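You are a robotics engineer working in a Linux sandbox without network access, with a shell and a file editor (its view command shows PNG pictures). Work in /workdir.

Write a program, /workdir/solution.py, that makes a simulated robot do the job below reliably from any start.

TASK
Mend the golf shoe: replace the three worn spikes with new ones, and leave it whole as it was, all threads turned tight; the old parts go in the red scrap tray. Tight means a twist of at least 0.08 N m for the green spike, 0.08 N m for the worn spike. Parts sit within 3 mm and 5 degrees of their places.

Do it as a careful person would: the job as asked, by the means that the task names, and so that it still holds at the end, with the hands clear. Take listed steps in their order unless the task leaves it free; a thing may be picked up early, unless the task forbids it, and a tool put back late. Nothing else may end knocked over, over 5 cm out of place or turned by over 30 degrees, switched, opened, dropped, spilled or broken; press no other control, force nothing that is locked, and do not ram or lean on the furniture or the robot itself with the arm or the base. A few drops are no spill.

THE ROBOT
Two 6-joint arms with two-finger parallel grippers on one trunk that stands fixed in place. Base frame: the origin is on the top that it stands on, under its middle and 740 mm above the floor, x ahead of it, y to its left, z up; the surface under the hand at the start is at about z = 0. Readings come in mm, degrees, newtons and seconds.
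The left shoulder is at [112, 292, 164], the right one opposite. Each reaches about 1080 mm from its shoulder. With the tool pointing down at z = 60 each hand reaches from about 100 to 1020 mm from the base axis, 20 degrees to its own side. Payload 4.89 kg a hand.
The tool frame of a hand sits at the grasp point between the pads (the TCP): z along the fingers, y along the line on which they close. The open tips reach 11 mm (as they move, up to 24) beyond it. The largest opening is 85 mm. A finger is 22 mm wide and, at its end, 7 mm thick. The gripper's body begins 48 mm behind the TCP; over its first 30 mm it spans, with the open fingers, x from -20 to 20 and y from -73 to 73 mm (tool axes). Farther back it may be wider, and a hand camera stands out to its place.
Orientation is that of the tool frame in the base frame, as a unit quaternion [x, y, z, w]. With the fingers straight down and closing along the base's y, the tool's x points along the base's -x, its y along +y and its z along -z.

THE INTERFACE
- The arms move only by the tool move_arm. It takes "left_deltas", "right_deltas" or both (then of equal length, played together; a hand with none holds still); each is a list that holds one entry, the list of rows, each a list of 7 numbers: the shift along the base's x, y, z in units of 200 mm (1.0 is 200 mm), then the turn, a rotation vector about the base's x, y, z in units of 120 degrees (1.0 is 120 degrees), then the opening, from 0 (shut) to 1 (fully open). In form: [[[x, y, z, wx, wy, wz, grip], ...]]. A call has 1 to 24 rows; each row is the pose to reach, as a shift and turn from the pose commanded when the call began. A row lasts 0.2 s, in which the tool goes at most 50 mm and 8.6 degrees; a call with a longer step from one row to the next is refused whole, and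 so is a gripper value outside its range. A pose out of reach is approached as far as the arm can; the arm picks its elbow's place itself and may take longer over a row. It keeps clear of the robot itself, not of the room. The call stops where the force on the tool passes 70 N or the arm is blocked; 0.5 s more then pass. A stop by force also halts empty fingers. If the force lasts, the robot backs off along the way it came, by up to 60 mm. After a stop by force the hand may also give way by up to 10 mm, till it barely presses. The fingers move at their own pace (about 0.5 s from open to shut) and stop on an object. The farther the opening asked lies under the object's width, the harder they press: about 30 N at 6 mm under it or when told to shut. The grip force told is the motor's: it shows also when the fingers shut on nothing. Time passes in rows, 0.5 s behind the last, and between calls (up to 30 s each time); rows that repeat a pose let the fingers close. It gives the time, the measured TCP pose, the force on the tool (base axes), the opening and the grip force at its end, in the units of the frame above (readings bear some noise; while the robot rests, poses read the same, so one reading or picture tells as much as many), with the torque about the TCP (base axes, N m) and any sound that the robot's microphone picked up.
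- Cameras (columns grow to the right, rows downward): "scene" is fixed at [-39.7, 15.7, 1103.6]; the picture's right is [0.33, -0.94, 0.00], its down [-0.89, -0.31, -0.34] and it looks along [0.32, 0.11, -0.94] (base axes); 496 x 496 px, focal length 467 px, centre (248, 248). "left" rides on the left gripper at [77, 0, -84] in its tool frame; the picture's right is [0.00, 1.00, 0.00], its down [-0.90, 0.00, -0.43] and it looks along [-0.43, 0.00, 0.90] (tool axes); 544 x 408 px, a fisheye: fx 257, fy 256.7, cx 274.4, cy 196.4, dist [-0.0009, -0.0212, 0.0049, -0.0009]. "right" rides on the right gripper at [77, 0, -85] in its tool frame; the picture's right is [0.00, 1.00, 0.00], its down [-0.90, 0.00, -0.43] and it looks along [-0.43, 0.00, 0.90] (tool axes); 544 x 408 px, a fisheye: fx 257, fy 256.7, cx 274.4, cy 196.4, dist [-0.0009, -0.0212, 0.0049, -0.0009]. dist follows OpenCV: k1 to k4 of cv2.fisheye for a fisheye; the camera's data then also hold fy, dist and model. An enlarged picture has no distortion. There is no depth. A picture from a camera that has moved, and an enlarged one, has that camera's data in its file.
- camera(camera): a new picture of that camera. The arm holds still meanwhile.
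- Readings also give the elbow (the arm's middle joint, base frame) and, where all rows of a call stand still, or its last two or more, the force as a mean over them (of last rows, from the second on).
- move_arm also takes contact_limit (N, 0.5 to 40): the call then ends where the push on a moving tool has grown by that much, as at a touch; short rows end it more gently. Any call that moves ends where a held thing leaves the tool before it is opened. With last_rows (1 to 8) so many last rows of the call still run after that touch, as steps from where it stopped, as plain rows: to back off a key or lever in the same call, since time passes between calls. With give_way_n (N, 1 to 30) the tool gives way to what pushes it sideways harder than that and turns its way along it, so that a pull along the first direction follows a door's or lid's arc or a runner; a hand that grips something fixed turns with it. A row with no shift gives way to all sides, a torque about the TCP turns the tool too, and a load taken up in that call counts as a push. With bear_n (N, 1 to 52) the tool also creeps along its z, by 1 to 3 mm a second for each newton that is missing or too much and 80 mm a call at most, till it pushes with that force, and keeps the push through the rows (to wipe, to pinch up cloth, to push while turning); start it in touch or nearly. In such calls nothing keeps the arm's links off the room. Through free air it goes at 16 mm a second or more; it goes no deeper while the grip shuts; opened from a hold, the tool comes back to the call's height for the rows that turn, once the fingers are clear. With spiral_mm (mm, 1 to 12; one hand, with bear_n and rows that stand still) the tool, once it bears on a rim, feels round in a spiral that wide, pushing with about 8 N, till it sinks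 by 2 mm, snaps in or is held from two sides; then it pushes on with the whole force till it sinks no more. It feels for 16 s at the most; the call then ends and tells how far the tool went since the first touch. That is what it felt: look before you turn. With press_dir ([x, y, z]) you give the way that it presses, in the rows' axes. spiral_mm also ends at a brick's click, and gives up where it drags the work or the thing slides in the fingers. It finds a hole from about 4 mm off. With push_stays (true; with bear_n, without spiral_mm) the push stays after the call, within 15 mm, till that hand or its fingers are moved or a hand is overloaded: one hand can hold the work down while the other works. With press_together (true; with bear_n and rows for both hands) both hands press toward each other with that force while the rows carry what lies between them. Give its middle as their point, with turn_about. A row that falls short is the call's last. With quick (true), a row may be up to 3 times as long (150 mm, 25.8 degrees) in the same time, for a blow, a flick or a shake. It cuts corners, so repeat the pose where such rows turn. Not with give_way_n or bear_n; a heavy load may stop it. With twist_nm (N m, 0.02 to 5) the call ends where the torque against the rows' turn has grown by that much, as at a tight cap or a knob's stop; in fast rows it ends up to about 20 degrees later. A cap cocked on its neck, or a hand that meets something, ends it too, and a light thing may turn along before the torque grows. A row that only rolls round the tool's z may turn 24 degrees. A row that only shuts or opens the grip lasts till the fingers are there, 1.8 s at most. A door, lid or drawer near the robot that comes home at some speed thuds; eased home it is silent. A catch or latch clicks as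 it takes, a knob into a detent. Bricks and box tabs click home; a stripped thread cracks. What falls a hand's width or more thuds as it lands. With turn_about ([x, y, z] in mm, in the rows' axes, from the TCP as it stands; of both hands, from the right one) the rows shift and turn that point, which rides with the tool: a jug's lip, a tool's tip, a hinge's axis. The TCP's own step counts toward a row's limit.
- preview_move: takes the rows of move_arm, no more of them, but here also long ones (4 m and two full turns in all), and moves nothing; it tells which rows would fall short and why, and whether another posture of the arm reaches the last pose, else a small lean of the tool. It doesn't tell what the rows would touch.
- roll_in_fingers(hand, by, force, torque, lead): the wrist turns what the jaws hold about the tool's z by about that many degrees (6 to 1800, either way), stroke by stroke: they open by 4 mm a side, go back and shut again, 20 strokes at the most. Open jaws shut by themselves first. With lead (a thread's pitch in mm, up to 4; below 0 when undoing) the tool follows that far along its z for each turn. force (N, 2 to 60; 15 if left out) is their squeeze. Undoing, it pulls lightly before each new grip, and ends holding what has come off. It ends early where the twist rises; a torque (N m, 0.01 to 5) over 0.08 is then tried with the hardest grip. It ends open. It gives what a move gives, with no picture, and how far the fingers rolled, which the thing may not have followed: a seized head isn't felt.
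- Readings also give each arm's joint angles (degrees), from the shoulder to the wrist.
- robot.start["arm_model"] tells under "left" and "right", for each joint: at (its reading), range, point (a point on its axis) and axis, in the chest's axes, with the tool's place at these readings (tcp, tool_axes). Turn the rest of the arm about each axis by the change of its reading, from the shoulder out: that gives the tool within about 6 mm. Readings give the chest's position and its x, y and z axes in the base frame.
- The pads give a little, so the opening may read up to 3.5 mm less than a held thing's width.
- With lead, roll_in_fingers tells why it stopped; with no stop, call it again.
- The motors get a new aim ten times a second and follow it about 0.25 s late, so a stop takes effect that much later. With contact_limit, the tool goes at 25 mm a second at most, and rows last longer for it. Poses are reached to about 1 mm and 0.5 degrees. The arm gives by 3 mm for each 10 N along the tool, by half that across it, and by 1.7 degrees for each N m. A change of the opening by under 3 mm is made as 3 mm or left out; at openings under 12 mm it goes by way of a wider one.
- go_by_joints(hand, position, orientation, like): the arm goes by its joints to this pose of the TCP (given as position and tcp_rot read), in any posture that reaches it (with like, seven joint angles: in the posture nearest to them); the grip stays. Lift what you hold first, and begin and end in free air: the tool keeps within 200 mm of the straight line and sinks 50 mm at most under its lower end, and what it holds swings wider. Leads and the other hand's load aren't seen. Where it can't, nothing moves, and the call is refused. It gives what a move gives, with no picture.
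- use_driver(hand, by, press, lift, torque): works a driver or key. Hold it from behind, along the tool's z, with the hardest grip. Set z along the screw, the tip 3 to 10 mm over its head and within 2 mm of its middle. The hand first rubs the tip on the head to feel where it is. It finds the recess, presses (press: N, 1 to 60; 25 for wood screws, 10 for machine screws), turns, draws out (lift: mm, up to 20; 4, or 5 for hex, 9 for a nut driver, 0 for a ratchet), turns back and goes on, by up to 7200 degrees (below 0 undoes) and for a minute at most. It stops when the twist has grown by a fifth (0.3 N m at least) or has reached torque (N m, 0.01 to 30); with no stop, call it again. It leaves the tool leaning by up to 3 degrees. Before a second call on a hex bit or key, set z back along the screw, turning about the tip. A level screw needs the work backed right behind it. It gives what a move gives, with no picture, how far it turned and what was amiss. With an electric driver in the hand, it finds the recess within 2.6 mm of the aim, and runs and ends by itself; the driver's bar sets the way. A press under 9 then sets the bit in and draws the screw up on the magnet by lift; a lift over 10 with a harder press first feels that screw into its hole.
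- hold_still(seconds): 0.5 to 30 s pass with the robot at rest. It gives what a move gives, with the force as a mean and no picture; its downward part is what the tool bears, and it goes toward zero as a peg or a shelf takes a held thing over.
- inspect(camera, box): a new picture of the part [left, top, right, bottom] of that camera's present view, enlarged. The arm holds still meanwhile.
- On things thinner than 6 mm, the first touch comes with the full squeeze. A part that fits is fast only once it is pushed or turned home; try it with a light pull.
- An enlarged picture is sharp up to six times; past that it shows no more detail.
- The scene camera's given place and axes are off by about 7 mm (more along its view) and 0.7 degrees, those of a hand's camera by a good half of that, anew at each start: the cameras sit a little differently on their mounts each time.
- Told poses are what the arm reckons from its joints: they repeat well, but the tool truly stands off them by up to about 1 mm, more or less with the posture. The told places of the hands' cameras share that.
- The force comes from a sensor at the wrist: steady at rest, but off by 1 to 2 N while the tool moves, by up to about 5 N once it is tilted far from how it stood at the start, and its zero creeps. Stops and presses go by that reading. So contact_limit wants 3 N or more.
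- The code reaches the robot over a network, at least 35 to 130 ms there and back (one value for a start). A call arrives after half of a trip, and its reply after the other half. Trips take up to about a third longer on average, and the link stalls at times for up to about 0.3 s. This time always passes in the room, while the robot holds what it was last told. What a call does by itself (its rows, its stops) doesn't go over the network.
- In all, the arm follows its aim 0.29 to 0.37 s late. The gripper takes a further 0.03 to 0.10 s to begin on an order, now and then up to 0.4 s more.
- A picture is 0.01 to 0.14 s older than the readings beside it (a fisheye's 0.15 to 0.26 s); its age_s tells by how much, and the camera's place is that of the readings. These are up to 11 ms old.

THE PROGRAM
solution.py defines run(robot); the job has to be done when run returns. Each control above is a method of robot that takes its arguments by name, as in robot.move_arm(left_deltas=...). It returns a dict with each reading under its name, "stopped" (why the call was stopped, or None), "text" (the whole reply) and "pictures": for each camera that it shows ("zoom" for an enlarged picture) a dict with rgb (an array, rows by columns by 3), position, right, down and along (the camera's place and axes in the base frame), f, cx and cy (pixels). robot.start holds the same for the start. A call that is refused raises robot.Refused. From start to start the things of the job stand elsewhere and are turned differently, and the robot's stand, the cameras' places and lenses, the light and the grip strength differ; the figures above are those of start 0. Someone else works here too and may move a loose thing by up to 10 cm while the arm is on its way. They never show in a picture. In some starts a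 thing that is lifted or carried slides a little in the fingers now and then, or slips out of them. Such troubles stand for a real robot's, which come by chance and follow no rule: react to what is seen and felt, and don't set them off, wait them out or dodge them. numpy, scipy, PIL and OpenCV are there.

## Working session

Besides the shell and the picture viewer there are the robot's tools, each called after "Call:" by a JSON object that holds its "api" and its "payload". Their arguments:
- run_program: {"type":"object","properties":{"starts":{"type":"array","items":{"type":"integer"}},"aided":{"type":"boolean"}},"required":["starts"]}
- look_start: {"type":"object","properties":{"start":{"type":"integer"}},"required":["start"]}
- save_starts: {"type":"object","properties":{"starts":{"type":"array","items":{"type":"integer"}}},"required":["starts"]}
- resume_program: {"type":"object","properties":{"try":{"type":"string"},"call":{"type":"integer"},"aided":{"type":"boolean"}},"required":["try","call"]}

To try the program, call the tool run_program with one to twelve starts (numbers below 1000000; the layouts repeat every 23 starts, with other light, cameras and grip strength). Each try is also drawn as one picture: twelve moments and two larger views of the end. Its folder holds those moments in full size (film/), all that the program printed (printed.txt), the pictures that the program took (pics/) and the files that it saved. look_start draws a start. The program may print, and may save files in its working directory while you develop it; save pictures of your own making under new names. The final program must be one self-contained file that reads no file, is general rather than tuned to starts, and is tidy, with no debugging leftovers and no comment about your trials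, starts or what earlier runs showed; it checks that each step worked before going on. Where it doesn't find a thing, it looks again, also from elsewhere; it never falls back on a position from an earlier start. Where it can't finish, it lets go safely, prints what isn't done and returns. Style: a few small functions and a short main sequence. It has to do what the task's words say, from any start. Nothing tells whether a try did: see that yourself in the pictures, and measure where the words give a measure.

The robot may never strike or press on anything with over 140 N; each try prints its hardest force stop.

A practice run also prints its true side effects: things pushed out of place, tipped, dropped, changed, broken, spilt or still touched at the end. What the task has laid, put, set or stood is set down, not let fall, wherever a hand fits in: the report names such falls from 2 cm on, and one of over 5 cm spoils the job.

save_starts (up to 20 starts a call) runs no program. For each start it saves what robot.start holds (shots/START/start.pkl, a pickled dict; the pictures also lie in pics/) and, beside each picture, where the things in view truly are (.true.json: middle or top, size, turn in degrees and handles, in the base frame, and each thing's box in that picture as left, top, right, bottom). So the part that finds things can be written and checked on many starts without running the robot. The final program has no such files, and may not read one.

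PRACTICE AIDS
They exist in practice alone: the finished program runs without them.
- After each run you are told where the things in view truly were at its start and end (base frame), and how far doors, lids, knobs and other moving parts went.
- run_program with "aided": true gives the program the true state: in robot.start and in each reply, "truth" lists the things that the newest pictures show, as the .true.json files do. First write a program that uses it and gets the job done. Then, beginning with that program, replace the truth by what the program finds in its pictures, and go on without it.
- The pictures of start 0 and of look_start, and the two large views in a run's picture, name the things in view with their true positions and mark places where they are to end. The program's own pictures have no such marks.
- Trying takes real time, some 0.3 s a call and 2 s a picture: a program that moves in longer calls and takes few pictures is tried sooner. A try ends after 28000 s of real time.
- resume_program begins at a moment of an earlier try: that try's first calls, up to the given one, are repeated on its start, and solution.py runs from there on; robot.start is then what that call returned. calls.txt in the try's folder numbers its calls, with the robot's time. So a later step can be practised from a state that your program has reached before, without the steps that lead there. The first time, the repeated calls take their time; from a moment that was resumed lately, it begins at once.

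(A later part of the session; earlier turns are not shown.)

```bash
cd /workdir && cat src/3_spikes.py src/4_robot.py
```

```text
# ---------------------------------------------------------------- spikes in pictures

def telltale(kind, height):
    """The measure of colour by which a spike stands out at this height, and by how much at least."""
    return (is_green, 0.4) if kind == "green" else (greyness, 0.1) if height < SOLE else (brightness, 0.4)


def spike_mask(view, point, kind):
    if kind == "green":
        return is_green(view.rgb)
    measure, least = telltale(kind, point[2])
    inner, outer = np.nan_to_num(np.sort(view.sample(measure, round_edge(point, 12, 7)), 0)[12])
    return measure(view.rgb) > outer + max(0.6 * (inner - outer), least)


def silhouette(view, point, kind="green"):
    """The outline of the spike nearest to a point. Glare whitens its faces, so its colours are learned on the spot."""
    scale = view.focal[0] / norm(point - view.at)
    sure = cv2.erode(spike_mask(view, point, kind).astype(np.uint8), np.ones((5, 5))) > 0
    pixels = np.moveaxis(np.indices(sure.shape, np.float32)[::-1], 0, -1)
    if not sure.any():
        return None
    centre = pixels[sure][norm(pixels[sure] - view.pixels(point)).argmin()]
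    for reach in (16, 18, 18, 16):
        away = norm(pixels - centre) / scale
        seeds = pixels[sure & (away < reach)]
        centre = middle(seeds)
    labels = np.where(away < 17.5, cv2.GC_PR_BGD, cv2.GC_BGD).astype(np.uint8)
    cv2.fillConvexPoly(labels, cv2.convexHull(seeds).astype(int), cv2.GC_PR_FGD)
    labels[sure] = cv2.GC_FGD
    x, y, w, h = cv2.boundingRect((away < 22).astype(np.uint8))
    box = np.s_[y:y + h, x:x + w]
    labels = cv2.grabCut(view.rgb[box].copy(), labels[box].copy(), None, None, None, 3, cv2.GC_INIT_WITH_MASK)[0]
    outline = max(outlines(labels % 2), key=cv2.contourArea, default=None)
    if outline is None or cv2.contourArea(outline) < 100 * scale ** 2:
        return None
    return outline[np.arange(120) * len(outline) // 120] + np.float32((x, y))


def outline_between_pads(view, point):
    """The upper and lower edge of a green spike in the fingers, short of the pads, which shine green beside it."""
    scale = view.focal[0] / norm(point - view.at)
    band = np.abs(np.arange(view.rgb.shape[1]) - view.pixels(point)[0]) < 10.3 * scale
    _, labels, stats, _ = cv2.connectedComponentsWithStats(cv2.medianBlur(np.uint8(is_green(view.rgb) & band), 5))
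    if len(stats) < 2 or stats[1:, cv2.CC_STAT_AREA].max() < 100 * scale ** 2:
        return None
    spike = labels == 1 + stats[1:, cv2.CC_STAT_AREA].argmax()
    return np.array([(column, row) for column in np.flatnonzero(spike.any(0))[::5]
                     for row in np.flatnonzero(spike[:, column])[[0, -1]]], float)


def outline_misses(view, outline, spike, kind="green"):
    """How far each point of an outline lies outside the spike's silhouette."""
    reach = (view.pixels(spike.at + SPIKES[kind] @ spike.axes.T) @ COMPASS.T).max(1)
    return ((outline @ COMPASS.T)[:, None] - reach).max(2).min(1) * norm(spike.at - view.at) / view.focal[0]


def fit_spike(sightings, guess, kind, softness=0.25, steps=30, ties=lambda spike: []):
    """The mean miss and the pose, near the guess, that best explains the (view, outline) pairs."""
    def pose(change):
        return Pose(guess.at + change[:3], turn_by(5 * change[3:]) @ guess.axes)

    def misses(spike):
        return np.concatenate([outline_misses(view, outline, spike, kind) for view, outline in sightings])

    def softened(change):
        spike = pose(change)
        off = misses(spike) / softness
        return np.r_[np.sign(off) * np.sqrt(np.log1p(off ** 2)), ties(spike)]

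    best = pose(least_squares(softened, np.zeros(6), max_nfev=steps, x_scale=3.0).x)
    return np.minimum(np.abs(misses(best)), 1).mean(), best


def spike_from_scratch(sightings, kind="green"):
    """Like fit_spike, for a spike that may lie any way up."""
    rays = [view.rays(middle(outline)) for view, outline in sightings]
    across = [np.eye(3) - np.outer(ray, ray) for ray in rays]
    at = np.linalg.solve(sum(across), sum(a @ view.at for a, (view, _) in zip(across, sightings)))
    leans = [(0, 0), (180, 0), *product((45, 90, 135), range(0, 360, 60))]
    guesses = [Pose(at, turn(Z, yaw) @ turn(Y, tilt) @ turn(Z, roll)) for (tilt, yaw), roll in product(leans, (0, 30))]
    thinned = [(view, outline[::2]) for view, outline in sightings]
    rough = sorted((fit_spike(thinned, guess, kind, 1.0, 7) for guess in guesses), key=lambda fit: fit[0])
    return min((fit_spike(sightings, spike, kind) for _, spike in rough[:5]), key=lambda fit: fit[0])


# ---------------------------------------------------------------- the robot in its cell

class Cell:
    """The robot, which of its arms is at work, and what is known of the things around it."""

    def __init__(self, robot):
        self.robot, self.readings = robot, robot.start
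        self.side, self.grip = "left", OPEN
        self.things = {"unseen": HERE}
        self.loose = {"green": [], "worn": []}
        self.sockets, self.tight = [], set()
        self.mount = np.zeros(6)
        self.dice = np.random.default_rng(0)

    def read(self, name, side=None):
        return np.array(self.readings[f"{side or self.side}_{name}"], float)

    def tool(self):
        return Pose(self.read("position"), Rotation.from_quat(self.read("tcp_rot")).as_matrix())

    def joints(self, side=None):
        return np.delete(self.read("joint angles", side), 2)

    def holding(self):
        return self.grip == SHUT and self.read("finger_gap") > 3

    def shapes(self, *names):
        return [Solid(place(pose, [solid.at])[0], pose.axes @ solid.axes, solid.half, solid.radius)
                for name, pose in self.things.items() if name in names for solid in SHAPES[name]]

    def obstacles(self, but=None):
        """All that the arm has to stay off, but for the spikes right at the given place."""
        other = "left" if self.side == "right" else "right"
        spikes = [(at, 20) for at in self.loose["green"] + self.loose["worn"]]
        if "shoe" in self.things:
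            spikes += [(at, 45) for at in socket_places(self.things["shoe"])]
        return (TABLE + MAST + self.shapes(*SHAPES) + arm_solids(other, self.joints(other))
                + [block(at, (0, 0, 10), 13) for at, near in spikes if but is None or norm(at - but) > near])

    def rows(self, poses):
        """The argument of a call that leads through the poses; its turns carry on past half a turn."""
        here = self.tool()
        turns = turn_between(here.axes, poses.axes)
        for earlier, later in zip(turns, turns[1:]):
            if norm(later - earlier) > 180:
                later -= 360 * unit(later)
        rows = np.c_[(poses.at - here.at) / 200, turns / 120, np.full(len(turns), self.grip / 85)]
        return {f"{self.side}_deltas": [rows.tolist()]}

    def send(self, poses, **options):
        """Run one call through the poses; returns why it was stopped, if it was."""
        held = self.holding()
        self.readings = self.robot.move_arm(**self.rows(poses), **options)
        if held and not self.holding():
            raise Setback("the spike slipped out of the fingers")
        return self.readings["stopped"]

    def slide(self, goal, step=12.0, rest=0, **options):
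        """Go a short way in a straight line, then stand for `rest` rows."""
        here = self.tool()
        shift, twist = goal.at - here.at, turn_between(here.axes, goal.axes)
        count = int(min(max(norm(shift) / step, norm(twist) / 5) + 1, 24 - rest))
        parts = np.minimum(np.arange(1, count + rest + 1) / count, 1)[:, None]
        return self.send(Pose(here.at + parts * shift, turn_by(parts * twist) @ here.axes), **options)

    def swing(self, start, centre, by, **options):
        """Turn the tool from a pose about the upright through a centre."""
        for twists in np.array_split(turn(Z, np.linspace(0, by, 36)), 2):
            if self.send(Pose(centre + twists @ (start.at - centre), twists @ start.axes), **options):
                break

    def settle(self, goal):
        for _ in range(3):
            self.slide(goal, rest=2)
            if norm(self.tool().at - goal.at) < 0.35:
                break

        self.grip, self.readings = opening, {**self.readings, f"{self.side}_finger_gap": 0}
        self.slide(self.tool(), rest=3)

    def allows(self, postures):
        """Whether the robot agrees that the arm gets through these postures."""
        poses = forward(self.side, postures[np.unique(np.linspace(len(postures) - 1, 0, 24).astype(int))])[1]
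        return "fall short" not in self.robot.preview_move(**self.rows(poses))["text"]

    def travel(self, goal, then=(), but=None):
        """Go to a posture from which the postures `then` are in reach; False if there is no way."""
        stops = find_route(self.side, self.joints(), np.array(goal, float), self.obstacles(but))
        legs = [between(a, b) for a, b in zip(stops, stops[1:])] if stops else []
        if not legs or not self.allows(np.vstack([*legs, *then])):
            return False
        legs[-1] = np.vstack([legs[-1], goal, goal])
        for leg in legs:
            for postures in np.array_split(leg, len(leg) // 21 + 1):
                poses = forward(self.side, postures)[1]
                if self.send(poses) or norm(self.tool().at - poses.at[-1]) > 10:
                    raise Setback(f"the arm was held up ({self.readings['stopped']})")
        return True

    def rank(self, poses, costs, standoff, room, but):
        """The tool poses that are free and in reach, best first: (index, posture before, posture there)."""
        before, there = inverse(self.side, backed(poses, standoff)), inverse(self.side, poses)
        kept = np.flatnonzero(np.isfinite(costs) & (np.abs(there - before).max(1) < 30))
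        kept = kept[np.argsort(costs[kept])[:2500]]
        fingers, body = np.min([clearance(self.side, postures[kept], self.obstacles(but))
                                for postures in ((before, there) if standoff else (there,))], 0)
        free = (fingers > room) & (body > room + 3)
        costs = (costs[kept] + 30 * room / np.maximum(fingers, room) + 150 / np.maximum(body, room)
                 + norm(before[kept] - self.joints()) / 30 + self.dice.uniform(0, 4, len(kept)))
        return [(index, before[index], there[index]) for index in kept[free][np.argsort(costs[free])]]

    def approach(self, poses, costs, standoff=STANDOFF, room=1.0, but=None):
        """Go to just before the best of many tool poses, and return its index."""
        refused = []
        for index, before, there in self.rank(poses, costs, standoff, room, but):
            if len(refused) < 12 and all(norm(before - posture) > 20 for posture in refused):
                if self.travel(before, [there], but):
                    return index
                refused.append(before)
        raise Setback("there is no free way to the place")

    def use(self, side):
        """Park the arm at work, if the other one is wanted."""
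        if side != self.side:
            if not self.travel(PARKED[self.side]):
                raise Setback(f"no way to park the {self.side} arm")
            self.side = side

    def lens(self, tool):
        """Where the hand's camera is told to be at a tool pose (or at many)."""
        start = self.robot.start
        first, axes = View(start["pictures"][self.side]), Rotation.from_quat(start[f"{self.side}_tcp_rot"]).as_matrix()
        offset = (first.at - start[f"{self.side}_position"]) @ axes
        return Pose(tool.at + tool.axes @ offset, tool.axes @ axes.T @ first.axes)

    def look(self):
        return View(self.robot.camera(camera=self.side)["pictures"][self.side], self.mount)

    def zoom(self, point, half=45):
        whole = View(self.robot.start["pictures"][self.side], self.mount, self.lens(self.tool()))
        centre = np.clip(whole.pixels(point), half, np.array(whole.rgb.shape[1::-1]) - half).astype(int)
        box = np.r_[centre - half, centre + half].tolist()
        return View(self.robot.inspect(camera=self.side, box=box)["pictures"]["zoom"], self.mount)
```

```bash
cd /workdir && cat src/5_looking.py src/6_work.py; cat dev/dbg.py dev/mk.sh dev/ed.py
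```

```text
# ---------------------------------------------------------------- looking

LOOKOUTS = np.array([(240, 20, 340, 0), (330, 230, 340, 0), (300, 300, 340, 90), (350, -200, 300, 0),
                     (230, 230, 330, 10), (480, 0, 340, 0), (260, -140, 340, 30), (370, 330, 340, 150)], float)


def look_from(cell, lookout):
    """A picture from near a lookout, from a slightly different place each time (as a list, empty if out of reach)."""
    *at, yaw = lookout + cell.dice.uniform(-1, 1, 4) * (15, 25, 5, 8)
    posture = inverse(cell.side, Pose(np.array(at), downward(yaw)))
    return [cell.look()] if np.isfinite(posture).all() and cell.travel(posture) else []


def find_shoe_and_calibrate(cell):
    """Find the shoe, then learn how the camera sits on the hand from six looks at one of its spikes."""
    views = (view for lookout in LOOKOUTS for view in look_from(cell, lookout))
    overview = next((view for view in views if find_shoe(view)), None)
    if overview is None:
        raise Setback("the shoe was not found")
    cell.things["shoe"] = find_shoe(overview)
    marks = [socket for socket in socket_places(cell.things["shoe"]) if socket_state([overview], socket) == "green"]
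    mark = max(marks, key=lambda socket: socket[0] + cell.dice.uniform(0, 5)) + (SEATED - SOLE) * Z
    sightings = []
    for *offset, yaw in ((0, 0, 60, -30), (0, 0, 60, 90), (0, 0, 60, 180), (40, 85, 75, 90), (40, -85, 75, 90), (0, 0, 200, 90)):
        posture = inverse(cell.side, Pose(mark - downward(yaw) @ offset, downward(yaw)))
        if np.isfinite(posture).all() and cell.travel(posture):
            sightings += sighting(cell, mark, "green")

    def misses(values):
        spike = on_table(*(np.r_[mark[:2], 0] + values[6:]))
        spike = Pose(spike.at + SEATED * Z, spike.axes)
        return np.concatenate([outline_misses(View(view.picture, values[:6]), outline, spike) for view, outline in sightings]
                              + [values[:3] / 50, values[3:6] / 5])

    fits = [least_squares(misses, np.r_[np.zeros(8), yaw], loss="soft_l1", f_scale=0.15) for yaw in (0, 20, 40)]
    fit = min(fits, key=lambda fit: fit.cost)
    log("calibration", len(sightings), fit.x, np.abs(fit.fun).mean())
    if len(sightings) < 5 or np.abs(fit.fun).mean() > 0.4:
        raise Setback("the camera could not be calibrated")
    cell.mount = fit.x[:6]
    cell.things["shoe"] = cell.things["walls"] = find_shoe(View(overview.picture, cell.mount)) or cell.things["shoe"]


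def sighting(cell, point, kind):
    """An enlarged picture with the outline of the spike at a point (as a list, empty if there is none)."""
    view = cell.zoom(point)
    outline = silhouette(view, point, kind)
    return [] if outline is None else [(view, outline)]


def loose_spikes(cell, views, kind):
    """Where spikes lie, other than in the shoe's sockets; the clearest first."""
    shoe, sockets = cell.shapes("shoe"), socket_places(cell.things["shoe"])
    screens = (cell.shapes("leaflet", "walls") + MAST + arm_solids("left", cell.joints("left"))
               + arm_solids("right", cell.joints("right"))[:1])
    found = []
    for view, height in product(views, (STUD_END + 2, SOLE + 6)):
        measure, least = telltale(kind, height)
        for at, contrast in patches(view, measure, height, least):
            sight = np.linspace(view.at, at, 200)
            on_sole = distance_to(shoe, at - 15 * Z) < -7 and norm(sockets - at).min() > 16
            in_sight = (distance_to(shoe, sight).min() > (-6 if kind == "green" else 3)
                        and distance_to(screens, sight).min() > 0)
            if on_sole if height > SOLE else in_sight and distance_to(shoe, at) > 4:
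                found.append((at, min(contrast, 2.4) / norm(at - view.at)))
    places = []
    for at, _ in sorted(found, key=lambda seen: -sum(weight for other, weight in [seen, *found] if norm(seen[0] - other) < 10)):
        if all(norm(at - other) > 19 for other in places):
            places.append(at)
    return places


def in_tray(cell, at):
    tray = cell.things.get("tray")
    return tray is not None and np.all(np.abs((at - tray.at) @ tray.axes) < (68, 48, 25))


def survey(cell):
    """Look around until all things and all spikes are accounted for, or the lookouts are used up."""
    views = []
    for number, lookout in enumerate(LOOKOUTS):
        views += look_from(cell, lookout)
        if number < 3 or not views:
            continue
        seen = {"tray": find_tray(views), "holder": find_holder(views), "leaflet": find_leaflet(views)}
        cell.things.update({name: pose for name, pose in seen.items() if pose})
        if seen["leaflet"]:
            cell.things.pop("unseen", None)
        cell.sockets = [socket_state(views, socket) for socket in socket_places(cell.things["shoe"])]
        cell.loose = {kind: loose_spikes(cell, views, kind) for kind in SPIKES}
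        green = cell.sockets.count("green") + len(cell.loose["green"])
        worn = cell.sockets.count("worn") + sum(in_tray(cell, at) for at in cell.loose["worn"]) + cell.holding()
        if all(seen.values()) and green >= len(SOCKETS) and worn >= WORN_COUNT:
            break
    log("survey", len(views), "".join(state[0] for state in cell.sockets), [k for k, v in seen.items() if not v], "G", *cell.loose["green"], "W", *cell.loose["worn"])


def view_spike(cell, point, earlier):
    """Go where the camera has a clear view of a point, from another side than the earlier views."""
    tilt, heading, distance = grid((12, 25, 38, 52), range(0, 360, 20), (200, 280, 380))
    outward = turn(Z, heading) @ turn(Y, tilt) @ Z
    steps = np.geomspace(20, 200, 16)
    room = distance_to(cell.obstacles(point)[len(TABLE):], point + steps[:, None] * outward[:, None]).min(1)
    costs = distance / 10 + np.abs(tilt - 25) / 3 + 8 * np.maximum(14 - room, 0) + np.where(room > 0, 0, np.inf)
    for view in earlier:
        costs += 2 * np.maximum(45 - angle(outward, view.at - point), 0)
    lens = cell.lens(HERE)
    which, roll, aside = grid(range(len(costs)), range(0, 360, 45), (-30, 0, 30))
    which = which.astype(int)
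    axes = (turn(Z, heading[which]) @ turn(Y, 180 + tilt[which]) @ turn(Z, roll) @ turn(X, -12) @ turn(Y, aside)
            @ lens.axes.T)
    poses = Pose(point + (distance[:, None] * outward)[which] - axes @ lens.at, axes)
    cell.approach(poses, costs[which] + angle(axes[..., 2], -Z) / 4 + np.abs(aside) / 10, 0, 12)


def measure_spike(cell, point, kind):
    """The pose of a loose spike, from enlarged pictures taken from two or three sides."""
    sightings = []
    for tolerance in (None, 0.25, 0.45):
        view_spike(cell, point, [view for view, _ in sightings])
        seen = sighting(cell, point, kind)
        if not seen:
            break
        sightings += seen
        if tolerance:
            miss, spike = spike_from_scratch(sightings, kind)
            log("measured", spike.at, "tilt", angle(spike.axes[:, 2], Z), "miss", miss)
            if miss < tolerance and norm(spike.at - point) < 35:
                return spike
    raise Setback(f"the {kind} spike is not where it was seen")


def measure_held(cell, held):
    """The pose of the green spike between the pads, in the tool frame."""
    tool = cell.tool()
    guess = Pose(place(tool, [held.at])[0], tool.axes @ held.axes)
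    view = cell.zoom(guess.at)
    outline = outline_between_pads(view, guess.at)
    if outline is None:
        raise Setback("no new spike shows between the fingers")

    def ties(spike):
        _, y, z = (spike.at - guess.at) @ tool.axes
        return [5 * y, 4 * z, 200 * spike.axes[:, 2] @ tool.axes[:, 1]]

    def fit(pitch, roll):
        start = Pose(guess.at, turn(tool.axes[:, 1], pitch) @ guess.axes @ turn(Z, roll))
        rough = fit_spike([(view, outline)], start, "green", 1.5, 10, ties)[1]
        return fit_spike([(view, outline)], rough, "green", ties=ties)

    miss, spike = min((fit(*turns) for turns in product((0, -25, 25), (0, 30))), key=lambda result: result[0])
    held = Pose((spike.at - tool.at) @ tool.axes, tool.axes.T @ spike.axes)
    log("held", held.at, held.axes[:, 2] * 57, "miss", miss)
    if miss > 0.35:
        raise Setback("the spike in the fingers could not be made out")
    return held


def measure_circle(cell, name, socket):
    """The middle of an empty socket or of a spike's head in it, at the level of the sole."""
    guesses = np.r_[socket[:2], 0] + grid(np.arange(-5, 5.1, 0.5), np.arange(-5, 5.1, 0.5), [0]).T
    found = find_edges(name, [cell.zoom(socket)], guesses, 0.4)
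    log("circle", name, LAST, found and (found.at - socket)[:2])
    if found is None:
        raise Setback(f"no {name} shows where one should be")
    return found.at + SOLE * Z


# ---------------------------------------------------------------- handling spikes

def grips_for(spike):
    """Ways to hold a spike by its rim, as its poses in the tool frame, and how awkward each is."""
    pitch, roll, offset = grid(range(-170, 181, 10), range(0, 360, 10), (-7, -4, 0, 4, 7))
    depth = np.where(pitch == 0, 1.5, np.minimum(2 + np.abs(pitch) / 20, 4))
    grips = Pose(np.c_[offset, 0 * offset, TIP - depth], turn(Y, 180 + pitch) @ turn(Z, roll))
    tilt = angle(tool_for(spike, grips).axes[..., 2], -Z)
    return grips, (25 * (pitch != 0) + 60 * (np.abs(pitch) > 130) + np.abs(pitch) / 3 + offset ** 2 / 6
                   + np.where(tilt < 62, tilt / 8, np.inf))


def pick_up(cell, point, kind):
    """Take a loose spike by its rim, squarely if there is room; returns its pose in the tool frame."""
    spike = measure_spike(cell, point, kind)
    grips, costs = grips_for(spike)
    poses = tool_for(spike, grips)
    index = cell.approach(poses, costs, but=point)
    grasp = Pose(poses.at[index], poses.axes[index])
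    log("grasp pitch", angle(grips.axes[index, :, 2], -Z), "offset", grips.at[index, 0], "tilt", angle(grasp.axes[:, 2], -Z))
    misses = [np.median(np.abs(outline_misses(*seen, spike, kind))) for seen in sighting(cell, spike.at, kind)]
    log("recheck", *misses)
    if min(misses, default=np.inf) > 1.5:
        raise Setback(f"the {kind} spike has moved")
    if cell.slide(grasp, 5, contact_limit=5) and norm(cell.tool().at - grasp.at) > 2:
        raise Setback("the fingers met something on the way to the spike")
    cell.settle(grasp)
    cell.set_grip(SHUT)
    log("gap", cell.read("finger_gap"), cell.read("force"))
    if not 20 < cell.read("finger_gap") < 27:
        cell.set_grip(OPEN)
        raise Setback("the fingers missed the spike's rim")
    cell.slide(Pose(grasp.at + 4 * Z, grasp.axes), 4)
    cell.slide(backed(cell.tool(), STANDOFF), rest=2)
    return Pose(grips.at[index], grips.axes[index])


def hover_over(cell, held, spots):
    """Bring the held spike over one of the spots, as nearly upright as may be; returns the pose to let go and the spot."""
    which, yaw, lean = grid(range(len(spots)), range(0, 360, 30), range(-60, 61, 5))
    axes = downward(yaw) @ turn(Y, lean)
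    spike_low, fingers_low = ((axes[:, 2] @ (points - held.at).T).min(1)
                              for points in (place(held, np.vstack(SPIKES["green"])), FINGERS))
    drop = np.maximum(spike_low - fingers_low + 1.5, 0)
    poses = Pose(spots[which.astype(int)] + np.outer(drop - spike_low, Z) - axes @ held.at, axes)
    tilt = angle(axes @ held.axes[:, 2], Z)
    index = cell.approach(poses, 2 * np.where(tilt < 73, tilt, 330 - tilt) + 5 * drop + np.abs(lean) / 4)
    log("put down", spots[int(which[index])], "lean", lean[index], "tilt", tilt[index], "drop", drop[index])
    return Pose(poses.at[index], axes[index]), spots[int(which[index])]


def release_at(cell, goal):
    """Lower the spike until it touches, and let go."""
    if not cell.slide(Pose(goal.at + 4 * Z, goal.axes), 5, contact_limit=4):
        cell.slide(Pose(goal.at - 6 * Z, goal.axes), 1, contact_limit=3)
    log("touch", cell.tool().at - goal.at, cell.read("force"))
    if norm(cell.tool().at - goal.at) > 7.5:
        raise Setback("something is in the way of setting the spike down")
    cell.slide(Pose(cell.tool().at + 0.5 * Z, goal.axes))
    cell.set_grip(OPEN)
    cell.slide(backed(cell.tool(), STANDOFF))


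def put_aside(cell, held):
    """Stand the held spike on a clear part of the table, where it can be taken squarely."""
    spots = grid(range(280, 481, 40), range(-120, 241, 40), [0]).T
    room = distance_to(cell.obstacles()[len(TABLE):], spots)
    release_at(cell, hover_over(cell, held, spots[np.argsort(-room)[:4]])[0])


def put_in_tray(cell, held):
    """Set the held spike down in the tray, after a last look whether the spot below is free and red."""
    for _ in range(4):
        tray = cell.things["tray"]
        spots = place(tray, grid(range(-40, 41, 20), (-14, 0, 14), [TRAY_FLOOR]).T)
        taken = [at for at in cell.loose["worn"] if in_tray(cell, at)]
        room = [min([norm(spot - at) for at in taken] + [36]) - norm(spot - tray.at) / 20 for spot in spots]
        goal, spot = hover_over(cell, held, spots[np.argsort(room)[-2:]])
        below = np.nan_to_num(cell.zoom(spot).sample(redness, round_edge(spot, 6, 3)))
        log("tray", np.mean(below > 0.1), np.median(below))
        if np.mean(below > 0.1) > 0.6:
            return release_at(cell, goal)
        survey(cell)
    raise Setback("the tray is not where it was seen")


def grip_head(cell, socket, twist):
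    """Bring the open fingers around the spike in a socket, twisted from the shoe's length, and just clear of the sole."""
    axes = cell.things["shoe"].axes @ downward(twist + np.array([0, 180]))
    axes = axes[cell.approach(Pose(socket - (TIP + 3) * axes[..., 2], axes), np.array([0, 50]), but=socket)]
    head = measure_circle(cell, "head", socket)
    cell.settle(Pose(head + (TIP + 15) * Z, axes))
    cell.slide(Pose(head + (TIP - 5) * Z, axes), 1, contact_limit=3)
    touch = cell.tool().at[2]
    log("sole touch", touch - SOLE - TIP, cell.read("force"))
    if abs(touch - SOLE - TIP + 0.7) > 3:
        raise Setback("the fingers did not come down on the sole")
    cell.settle(Pose(np.r_[head[:2], touch + 2], axes))


def unscrew(cell, socket):
    """Turn the spike out of a socket and lift it; returns its pose in the tool frame."""
    grip_head(cell, socket, -45)
    cell.readings = cell.robot.roll_in_fingers(hand=cell.side, by=-720, force=25, torque=0.4, lead=-2)
    log("unscrew", cell.readings["stopped"], cell.readings["fingers rolled"], cell.read("finger_gap"), cell.read("finger_force"), cell.tool().at - socket, cell.joints()[[0, 5]])
    if "come off" not in (cell.readings["stopped"] or ""):
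        raise Setback("the worn spike did not come out")
    cell.grip = SHUT
    if cell.slide(backed(cell.tool(), 10), 2, contact_limit=8):
        raise Setback("the worn spike still hangs in its thread")
    cell.slide(backed(cell.tool(), STANDOFF))
    return SQUARELY


def touch_socket(cell, hole, held, axes):
    """Stand the held spike upright on a hole; returns its pose in the tool frame and the tool's pose at the touch."""
    def pose(height):
        # Along the camera's line of sight the stud meets the hole however deep it sits in the fingers.
        upright = Rotation.align_vectors(Z, axes @ held.axes[:, 2])[0].as_matrix() @ axes
        sight = upright @ (held.at - cell.lens(HERE).at)
        return Pose(hole + (STUD_END - 0.7) * Z - upright @ held.at + height * sight / sight[2], upright)

    cell.slide(pose(8), 6, rest=2, contact_limit=8)
    held = measure_held(cell, held)
    if not is_square(held):
        raise Setback("the spike has shifted in the fingers")
    cell.settle(pose(5))
    cell.slide(pose(-6), 0.6, contact_limit=3)
    log("insert", cell.tool().at - pose(0).at, cell.read("force"))
    return held, Pose(np.r_[pose(0).at[:2], cell.tool().at[2]], pose(0).axes)


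def start_thread(cell, socket, held):
    """Set the held spike into a socket and turn it until its thread holds against a light pull."""
    heading = inverse(cell.side, Pose(socket + TIP * Z, downward(45)))[0]
    axes = downward(heading + np.array([120, 90, 150]))
    axes = axes[cell.approach(Pose(socket + STUD_END * Z - axes @ held.at, axes), np.array([0, 10, 10]), but=socket)]
    hole = measure_circle(cell, "socket", socket)
    for aim in hole + np.array([(0, 0, 0), (1.2, 0, 0), (-1.2, 0, 0), (0, 1.2, 0), (0, -1.2, 0)]) @ axes.T:
        held, touch = touch_socket(cell, aim, held, axes)
        depth = np.clip(touch.at[2] - TIP - SOLE - 1, 0.8, 2.7)
        cell.swing(touch, aim, -360 * depth / PITCH, bear_n=4)
        turned = cell.tool()
        holds = cell.slide(Pose(turned.at + 6 * Z, turned.axes), 0.7, contact_limit=5)
        log("sunk", turned.at[2] - touch.at[2], "tips", turned.at[2] - TIP - SOLE, "pull", bool(holds), cell.tool().at[2] - turned.at[2], cell.read("force"))
        if holds and cell.tool().at[2] - turned.at[2] < 3:
            cell.set_grip(OPEN)
            cell.slide(backed(cell.tool(), STANDOFF))
            return
        cell.slide(backed(turned, 15))
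        cell.swing(cell.tool(), aim, 360 * depth / PITCH)
    raise Setback("the new spike's thread did not take")


def tighten(cell, index):
    """Turn a spike until the twist reaches TORQUE with the fingers clear of its neighbours, and see that it sits flat."""
    socket = socket_places(cell.things["shoe"])[index]
    for _ in range(4):
        grip_head(cell, socket, 30)
        reply = cell.readings = cell.robot.roll_in_fingers(hand=cell.side, by=360, force=25, torque=TORQUE, lead=0.5)
        log("tighten", reply["stopped"], reply["fingers rolled"], cell.tool().at - socket, cell.joints()[[0, 5]], cell.read("force"))
        cell.slide(backed(cell.tool(), STANDOFF), rest=2)
        if "torque asked" in (reply["stopped"] or "") and abs(reply["fingers rolled"]) < 15:
            measure_circle(cell, "head", socket)
            cell.tight.add(index)
            return
    raise Setback("the new spike did not come tight")


def is_square(held):
    return angle(held.axes[:, 2], -Z) < 12 and abs(held.at[0]) < 9


def back_off(cell):
    """After a setback: draw the hand back, and set down whatever it holds."""
    if cell.holding() and cell.slide(backed(cell.tool(), 10), 2, contact_limit=12):
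        cell.set_grip(OPEN)
    if not cell.holding():
        cell.set_grip(OPEN)
    if cell.tool().at[2] < SOLE + TIP + STANDOFF:
        cell.slide(backed(cell.tool(), 25), 5, contact_limit=15)
    if cell.holding():
        put_aside(cell, SQUARELY)


SQUARELY = Pose((TIP - 1.5) * Z, turn(Y, 180))
TRAY_FLOOR, WORN_COUNT, FIRST_TURN = 4.0, 3, 165


# ---------------------------------------------------------------- the job

def still_to_do(cell):
    """What the last look showed to be missing."""
    counts = {"worn spikes are in the shoe": cell.sockets.count("worn"),
              "worn spikes are not in the tray": WORN_COUNT - sum(in_tray(cell, at) for at in cell.loose["worn"]),
              "sockets lack a tight new spike": len(SOCKETS) - len(cell.tight)}
    return [f"{count} {what}" for what, count in counts.items() if count > 0]


def next_step(cell):
    places = socket_places(cell.things["shoe"])
    slack = [i for i, state in enumerate(cell.sockets) if state == "green" and i not in cell.tight]
    strays = [at for at in cell.loose["worn"] if not in_tray(cell, at)]
    if slack:
        tighten(cell, slack[0])
    elif "worn" in cell.sockets and "tray" in cell.things:
        put_in_tray(cell, unscrew(cell, places[cell.sockets.index("worn")]))
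    elif "empty" in cell.sockets and cell.loose["green"]:
        index = cell.sockets.index("empty")
        held = measure_held(cell, pick_up(cell, cell.dice.choice(cell.loose["green"]), "green"))
        if is_square(held):
            start_thread(cell, places[index], held)
            tighten(cell, index)
        else:
            put_aside(cell, held)
    elif strays:
        put_in_tray(cell, pick_up(cell, cell.dice.choice(strays), "worn"))
    else:
        raise Setback("a spike is missing")


def run(robot):
    cell = Cell(robot)
    for _ in range(16):
        try:
            if not cell.sockets:
                cell.use("right")
                find_shoe_and_calibrate(cell)
                survey(cell)
                cell.tight = {i for i, state in enumerate(cell.sockets) if state == "green"}
            else:
                survey(cell)
            if not still_to_do(cell):
                break
            next_step(cell)
        except (Setback, robot.Refused) as trouble:
            print("Setback:", trouble)
            try:
                back_off(cell)
            except (Setback, robot.Refused) as trouble:
                print("Setback:", trouble)
    cell.travel(RAISED[cell.side])
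    print("Not done: " + "; ".join(still_to_do(cell)) if still_to_do(cell) else "The shoe is mended.")

import sys as _sys, time as _time
np.set_printoptions(precision=1,suppress=True,linewidth=200)
_LOG=[]; _N=[0]
def log(*a):
    _LOG.append(f'[{_N[0]}] '+' '.join(f'{float(x):.2f}' if isinstance(x,(float,np.floating)) or (isinstance(x,np.ndarray) and x.ndim==0) else str(x) for x in a))
_print=print
def print(*a):
    log('##',*a); _print(f'[{_N[0]}]',*a)
    if sum('## Setback' in l for l in _LOG)>=_MAX: raise StopIteration
_MAX=4
class _R:
    def __init__(s,r): s._r=r; s.start=r.start; s.Refused=r.Refused
    def __getattr__(s,k):
        f=getattr(s._r,k)
        def g(**kw):
            _N[0]+=1; r=f(**kw)
            if r.get('stopped') and k=='move_arm' and 'contact_limit' not in kw: log('STOP',r['stopped'])
            if k=='preview_move' and 'fall short' in r['text']: log('PREVIEW',r['text'][:260].replace('\n',' '))
            for l in r['text'].split('\n'):
                if 'sound' in l.lower() or 'microphone' in l.lower(): log('SOUND',l[:150])
            return r
        return g
_run=run
def run(robot):
    t=_time.process_time()
    try: _run(_R(robot))
    except StopIteration: pass
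    finally:
        log('cpu',_time.process_time()-t); open('log.txt','w').write('\n'.join(_LOG)+'\n')
cd /workdir; cat src/*.py dev/dbg.py "$@" > solution.py; python3 -m pyflakes solution.py 2>/dev/null; python3 -c "import solution"
def sub(f,*pairs):
    f='/workdir/src/'+[x for x in __import__('os').listdir('/workdir/src') if x.startswith(str(f))][0]; s=open(f).read()
    for a,b in zip(pairs[::2],pairs[1::2]):
        assert s.count(a)==1,(s.count(a),a); s=s.replace(a,b)
    open(f,'w').write(s)
def fn(f,name,new):
    import re
    f='/workdir/src/'+[x for x in __import__('os').listdir('/workdir/src') if x.startswith(str(f))][0]; s=open(f).read()
    m=re.search(r'^( *)def '+name+r'\(.*?\n(?=\n*(\1\S|\S|\Z))',s,re.S|re.M); assert m,name
    open(f,'w').write(s[:m.start()]+new.strip('\n')+'\n'+s[m.end():] if new else s[:m.start()]+s[m.end():].lstrip('\n'))
```

```bash
cd /workdir && sed -i 's/^_MAX=4/_MAX=7/' dev/dbg.py && sh dev/mk.sh && ls runs | tail -5
```

```text
016_start21
016_start6
016_start7
017_start21
018_start21
```

Call:
{"api": "run_program", "payload": {"starts": [1,2,3,4,5,7]}}

```text
start 1: the program ran to its end; ended at 1004 s after 479 calls; force stops 0; side effects: none; picture: runs/019_start1/film.png
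truly, at the start (base frame, mm): green spike middle [255.0, -106.0, 141.0], turned -90.0 degrees; green spike middle [319.0, 216.0, 8.0], turned 167.0 degrees; green spike middle [206.0, 169.0, 8.0], turned -85.0 degrees; green spike middle [207.0, 16.0, 141.0], turned -90.0 degrees; green spike middle [259.0, 66.0, 141.0], turned -90.0 degrees; green spike middle [300.0, 415.0, 8.0], turned 98.0 degrees; green spike middle [228.0, 116.0, 141.0], turned -90.0 degrees; worn spike middle [215.0, -106.0, 141.0], turned -90.0 degrees; worn spike middle [258.0, 16.0, 141.0], turned -90.0 degrees; worn spike middle [202.0, 66.0, 141.0], turned -90.0 degrees; red scrap tray top [310.0, -270.0, 4.0], turned -90.0 degrees; leaflet middle [551.0, 352.0, 133.0], turned -74.0 degrees; spike holder middle [263.0, 301.0, 9.0], turned -87.0 degrees; red scrap tray middle [310.0, -270.0, 13.0], turned -90.0 degrees
truly, at the end (base frame, mm): green spike middle [255.0, -106.0, 141.0], turned -90.0 degrees; green spike middle [258.0, 16.0, 141.0], turned 94.0 degrees; green spike middle [215.0, -106.0, 141.0], turned -61.0 degrees; green spike middle [207.0, 16.0, 141.0], turned -90.0 degrees; green spike middle [259.0, 66.0, 141.0], turned -90.0 degrees; green spike middle [202.0, 66.0, 141.0], turned 135.0 degrees; green spike middle [228.0, 116.0, 141.0], turned -90.0 degrees; worn spike middle [310.0, -309.0, 12.0], turned -135.0 degrees; worn spike middle [309.0, -229.0, 12.0], turned -135.0 degrees; worn spike middle [310.0, -269.0, 12.0], turned -76.0 degrees; red scrap tray top [310.0, -270.0, 4.0], turned -90.0 degrees
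[352] Setback: the spike slipped out of the fingers
[479] The shoe is mended.

start 2: the program ran to its end; ended at 779 s after 373 calls; force stops 0; side effects: none; picture: runs/019_start2/film.png
truly, at the start (base frame, mm): green spike middle [255.0, -6.0, 141.0], turned -90.0 degrees; green spike middle [331.0, 487.0, 8.0], turned 103.0 degrees; green spike middle [390.0, 402.0, 8.0], turned -17.0 degrees; green spike middle [207.0, 116.0, 141.0], turned -90.0 degrees; green spike middle [259.0, 166.0, 141.0], turned -90.0 degrees; green spike middle [148.0, 309.0, 8.0], turned -104.0 degrees; green spike middle [228.0, 216.0, 141.0], turned -90.0 degrees; worn spike middle [215.0, -6.0, 141.0], turned -90.0 degrees; worn spike middle [258.0, 116.0, 141.0], turned -90.0 degrees; worn spike middle [202.0, 166.0, 141.0], turned -90.0 degrees; red scrap tray top [310.0, -170.0, 4.0], turned -90.0 degrees; leaflet middle [540.0, 384.0, 133.0], turned -96.0 degrees; spike holder middle [300.0, 370.0, 9.0], turned -90.0 degrees
truly, at the end (base frame, mm): green spike middle [255.0, -6.0, 141.0], turned -90.0 degrees; green spike middle [202.0, 166.0, 141.0], turned 138.0 degrees; green spike middle [215.0, -6.0, 141.0], turned -136.0 degrees; green spike middle [207.0, 116.0, 141.0], turned -90.0 degrees; green spike middle [259.0, 166.0, 141.0], turned -90.0 degrees; green spike middle [258.0, 116.0, 141.0], turned -28.0 degrees; green spike middle [228.0, 216.0, 141.0], turned -90.0 degrees; worn spike middle [296.0, -149.0, 12.0], turned -75.0 degrees; worn spike middle [310.0, -210.0, 12.0], turned -135.0 degrees; worn spike middle [324.0, -170.0, 12.0], turned -45.0 degrees; red scrap tray top [310.0, -170.0, 4.0], turned -90.0 degrees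; red scrap tray middle [310.0, -170.0, 13.0], turned -90.0 degrees
[373] The shoe is mended.

start 3: the program ran to its end; ended at 764 s after 366 calls; force stops 0; side effects: none; picture: runs/019_start3/film.png
truly, at the start (base frame, mm): green spike middle [255.0, -106.0, 141.0], turned -90.0 degrees; green spike middle [199.0, 301.0, 8.0], turned 119.0 degrees; green spike middle [321.0, 167.0, 8.0], turned -171.0 degrees; green spike middle [207.0, 16.0, 141.0], turned -90.0 degrees; green spike middle [259.0, 66.0, 141.0], turned -90.0 degrees; green spike middle [179.0, 223.0, 8.0], turned 108.0 degrees; green spike middle [228.0, 116.0, 141.0], turned -90.0 degrees; worn spike middle [215.0, -106.0, 141.0], turned -90.0 degrees; worn spike middle [258.0, 16.0, 141.0], turned -90.0 degrees; worn spike middle [202.0, 66.0, 141.0], turned -90.0 degrees; red scrap tray top [310.0, -270.0, 4.0], turned -90.0 degrees; leaflet middle [502.0, 400.0, 133.0], turned -104.0 degrees; spike holder middle [300.0, 270.0, 9.0], turned -90.0 degrees; red scrap tray middle [310.0, -270.0, 13.0], turned -90.0 degrees
truly, at the end (base frame, mm): green spike middle [255.0, -106.0, 141.0], turned -90.0 degrees; green spike middle [215.0, -106.0, 141.0], turned 87.0 degrees; green spike middle [202.0, 66.0, 141.0], turned -162.0 degrees; green spike middle [207.0, 16.0, 141.0], turned -90.0 degrees; green spike middle [259.0, 66.0, 141.0], turned -90.0 degrees; green spike middle [258.0, 16.0, 141.0], turned -164.0 degrees; green spike middle [228.0, 116.0, 141.0], turned -90.0 degrees; worn spike middle [310.0, -308.0, 12.0], turned -135.0 degrees; worn spike middle [311.0, -227.0, 12.0], turned -135.0 degrees; worn spike middle [310.0, -269.0, 12.0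], turned -74.0 degrees; red scrap tray top [310.0, -270.0, 4.0], turned -90.0 degrees
[366] The shoe is mended.

start 4: the program ran to its end; ended at 1007 s after 482 calls; force stops 0; side effects: none; picture: runs/019_start4/film.png
truly, at the start (base frame, mm): green spike middle [255.0, -6.0, 141.0], turned -90.0 degrees; green spike middle [381.0, 465.0, 8.0], turned -117.0 degrees; green spike middle [352.0, 179.0, 8.0], turned 54.0 degrees; green spike middle [207.0, 116.0, 141.0], turned -90.0 degrees; green spike middle [259.0, 166.0, 141.0], turned -90.0 degrees; green spike middle [251.0, 302.0, 8.0], turned -50.0 degrees; green spike middle [228.0, 216.0, 141.0], turned -90.0 degrees; worn spike middle [215.0, -6.0, 141.0], turned -90.0 degrees; worn spike middle [258.0, 116.0, 141.0], turned -90.0 degrees; worn spike middle [202.0, 166.0, 141.0], turned -90.0 degrees; red scrap tray top [310.0, -170.0, 4.0], turned -90.0 degrees; leaflet middle [558.0, 461.0, 133.0], turned -104.0 degrees
truly, at the end (base frame, mm): green spike middle [255.0, -6.0, 141.0], turned -90.0 degrees; green spike middle [258.0, 116.0, 141.0], turned -69.0 degrees; green spike middle [215.0, -6.0, 141.0], turned 99.0 degrees; green spike middle [207.0, 116.0, 141.0], turned -90.0 degrees; green spike middle [259.0, 166.0, 141.0], turned -90.0 degrees; green spike middle [202.0, 166.0, 141.0], turned 19.0 degrees; green spike middle [228.0, 216.0, 141.0], turned -90.0 degrees; worn spike middle [309.0, -210.0, 12.0], turned -135.0 degrees; worn spike middle [310.0, -129.0, 12.0], turned -135.0 degrees; worn spike middle [310.0, -170.0, 12.0], turned -75.0 degrees; red scrap tray top [310.0, -170.0, 4.0], turned -90.0 degrees; red scrap tray middle [310.0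, -170.0, 13.0], turned -90.0 degrees
[242] Setback: the spike slipped out of the fingers
[482] The shoe is mended.

start 5: the program ran to its end; ended at 829 s after 395 calls; force stops 0; side effects: none; picture: runs/019_start5/film.png
truly, at the start (base frame, mm): green spike middle [155.0, -106.0, 141.0], turned -90.0 degrees; green spike middle [94.0, 179.0, 8.0], turned -159.0 degrees; green spike middle [232.0, 393.0, 8.0], turned -86.0 degrees; green spike middle [107.0, 16.0, 141.0], turned -90.0 degrees; green spike middle [159.0, 66.0, 141.0], turned -90.0 degrees; green spike middle [278.0, 174.0, 8.0], turned 34.0 degrees; green spike middle [128.0, 116.0, 141.0], turned -90.0 degrees; worn spike middle [115.0, -106.0, 141.0], turned -90.0 degrees; worn spike middle [158.0, 16.0, 141.0], turned -90.0 degrees; worn spike middle [102.0, 66.0, 141.0], turned -90.0 degrees; red scrap tray top [244.0, -8.0, 4.0], turned 91.0 degrees; leaflet middle [437.0, 393.0, 133.0], turned -84.0 degrees
truly, at the end (base frame, mm): green spike middle [155.0, -106.0, 141.0], turned -90.0 degrees; green spike middle [115.0, -106.0, 141.0], turned -13.0 degrees; green spike middle [102.0, 66.0, 141.0], turned 136.0 degrees; green spike middle [107.0, 16.0, 141.0], turned -90.0 degrees; green spike middle [159.0, 66.0, 141.0], turned -90.0 degrees; green spike middle [158.0, 16.0, 141.0], turned 0.0 degrees; green spike middle [128.0, 116.0, 141.0], turned -90.0 degrees; worn spike middle [245.0, -47.0, 12.0], turned -169.0 degrees; worn spike middle [243.0, 33.0, 12.0], turned -105.0 degrees; worn spike middle [243.0, -9.0, 12.0], turned -46.0 degrees; red scrap tray top [244.0, -8.0, 4.0], turned 91.0 degrees; red scrap tray middle [244.0, -8.0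, 13.0], turned 91.0 degrees
[395] The shoe is mended.

start 7: the program ran to its end; ended at 1297 s after 693 calls; force stops 0; side effects: none; picture: runs/019_start7/film.png
truly, at the start (base frame, mm): green spike middle [255.0, -6.0, 141.0], turned -90.0 degrees; green spike middle [231.0, 363.0, 8.0], turned 157.0 degrees; green spike middle [416.0, 331.0, 8.0], turned -24.0 degrees; green spike middle [207.0, 116.0, 141.0], turned -90.0 degrees; green spike middle [259.0, 166.0, 141.0], turned -90.0 degrees; green spike middle [300.0, 290.0, 11.0], turned 136.0 degrees; green spike middle [228.0, 216.0, 141.0], turned -90.0 degrees; worn spike middle [215.0, -6.0, 141.0], turned -90.0 degrees; worn spike middle [258.0, 116.0, 141.0], turned -90.0 degrees; worn spike middle [202.0, 166.0, 141.0], turned -90.0 degrees; red scrap tray top [310.0, -170.0, 4.0], turned -90.0 degrees; leaflet middle [569.0, 429.0, 133.0], turned -92.0 degrees; spike holder middle [355.0, 364.0, 9.0], turned -109.0 degrees
truly, at the end (base frame, mm): 
[294] Setback: the spike in the fingers could not be made out
[426] Setback: there is no free way to the place
[693] Not done: 1 sockets lack a tight new spike
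```

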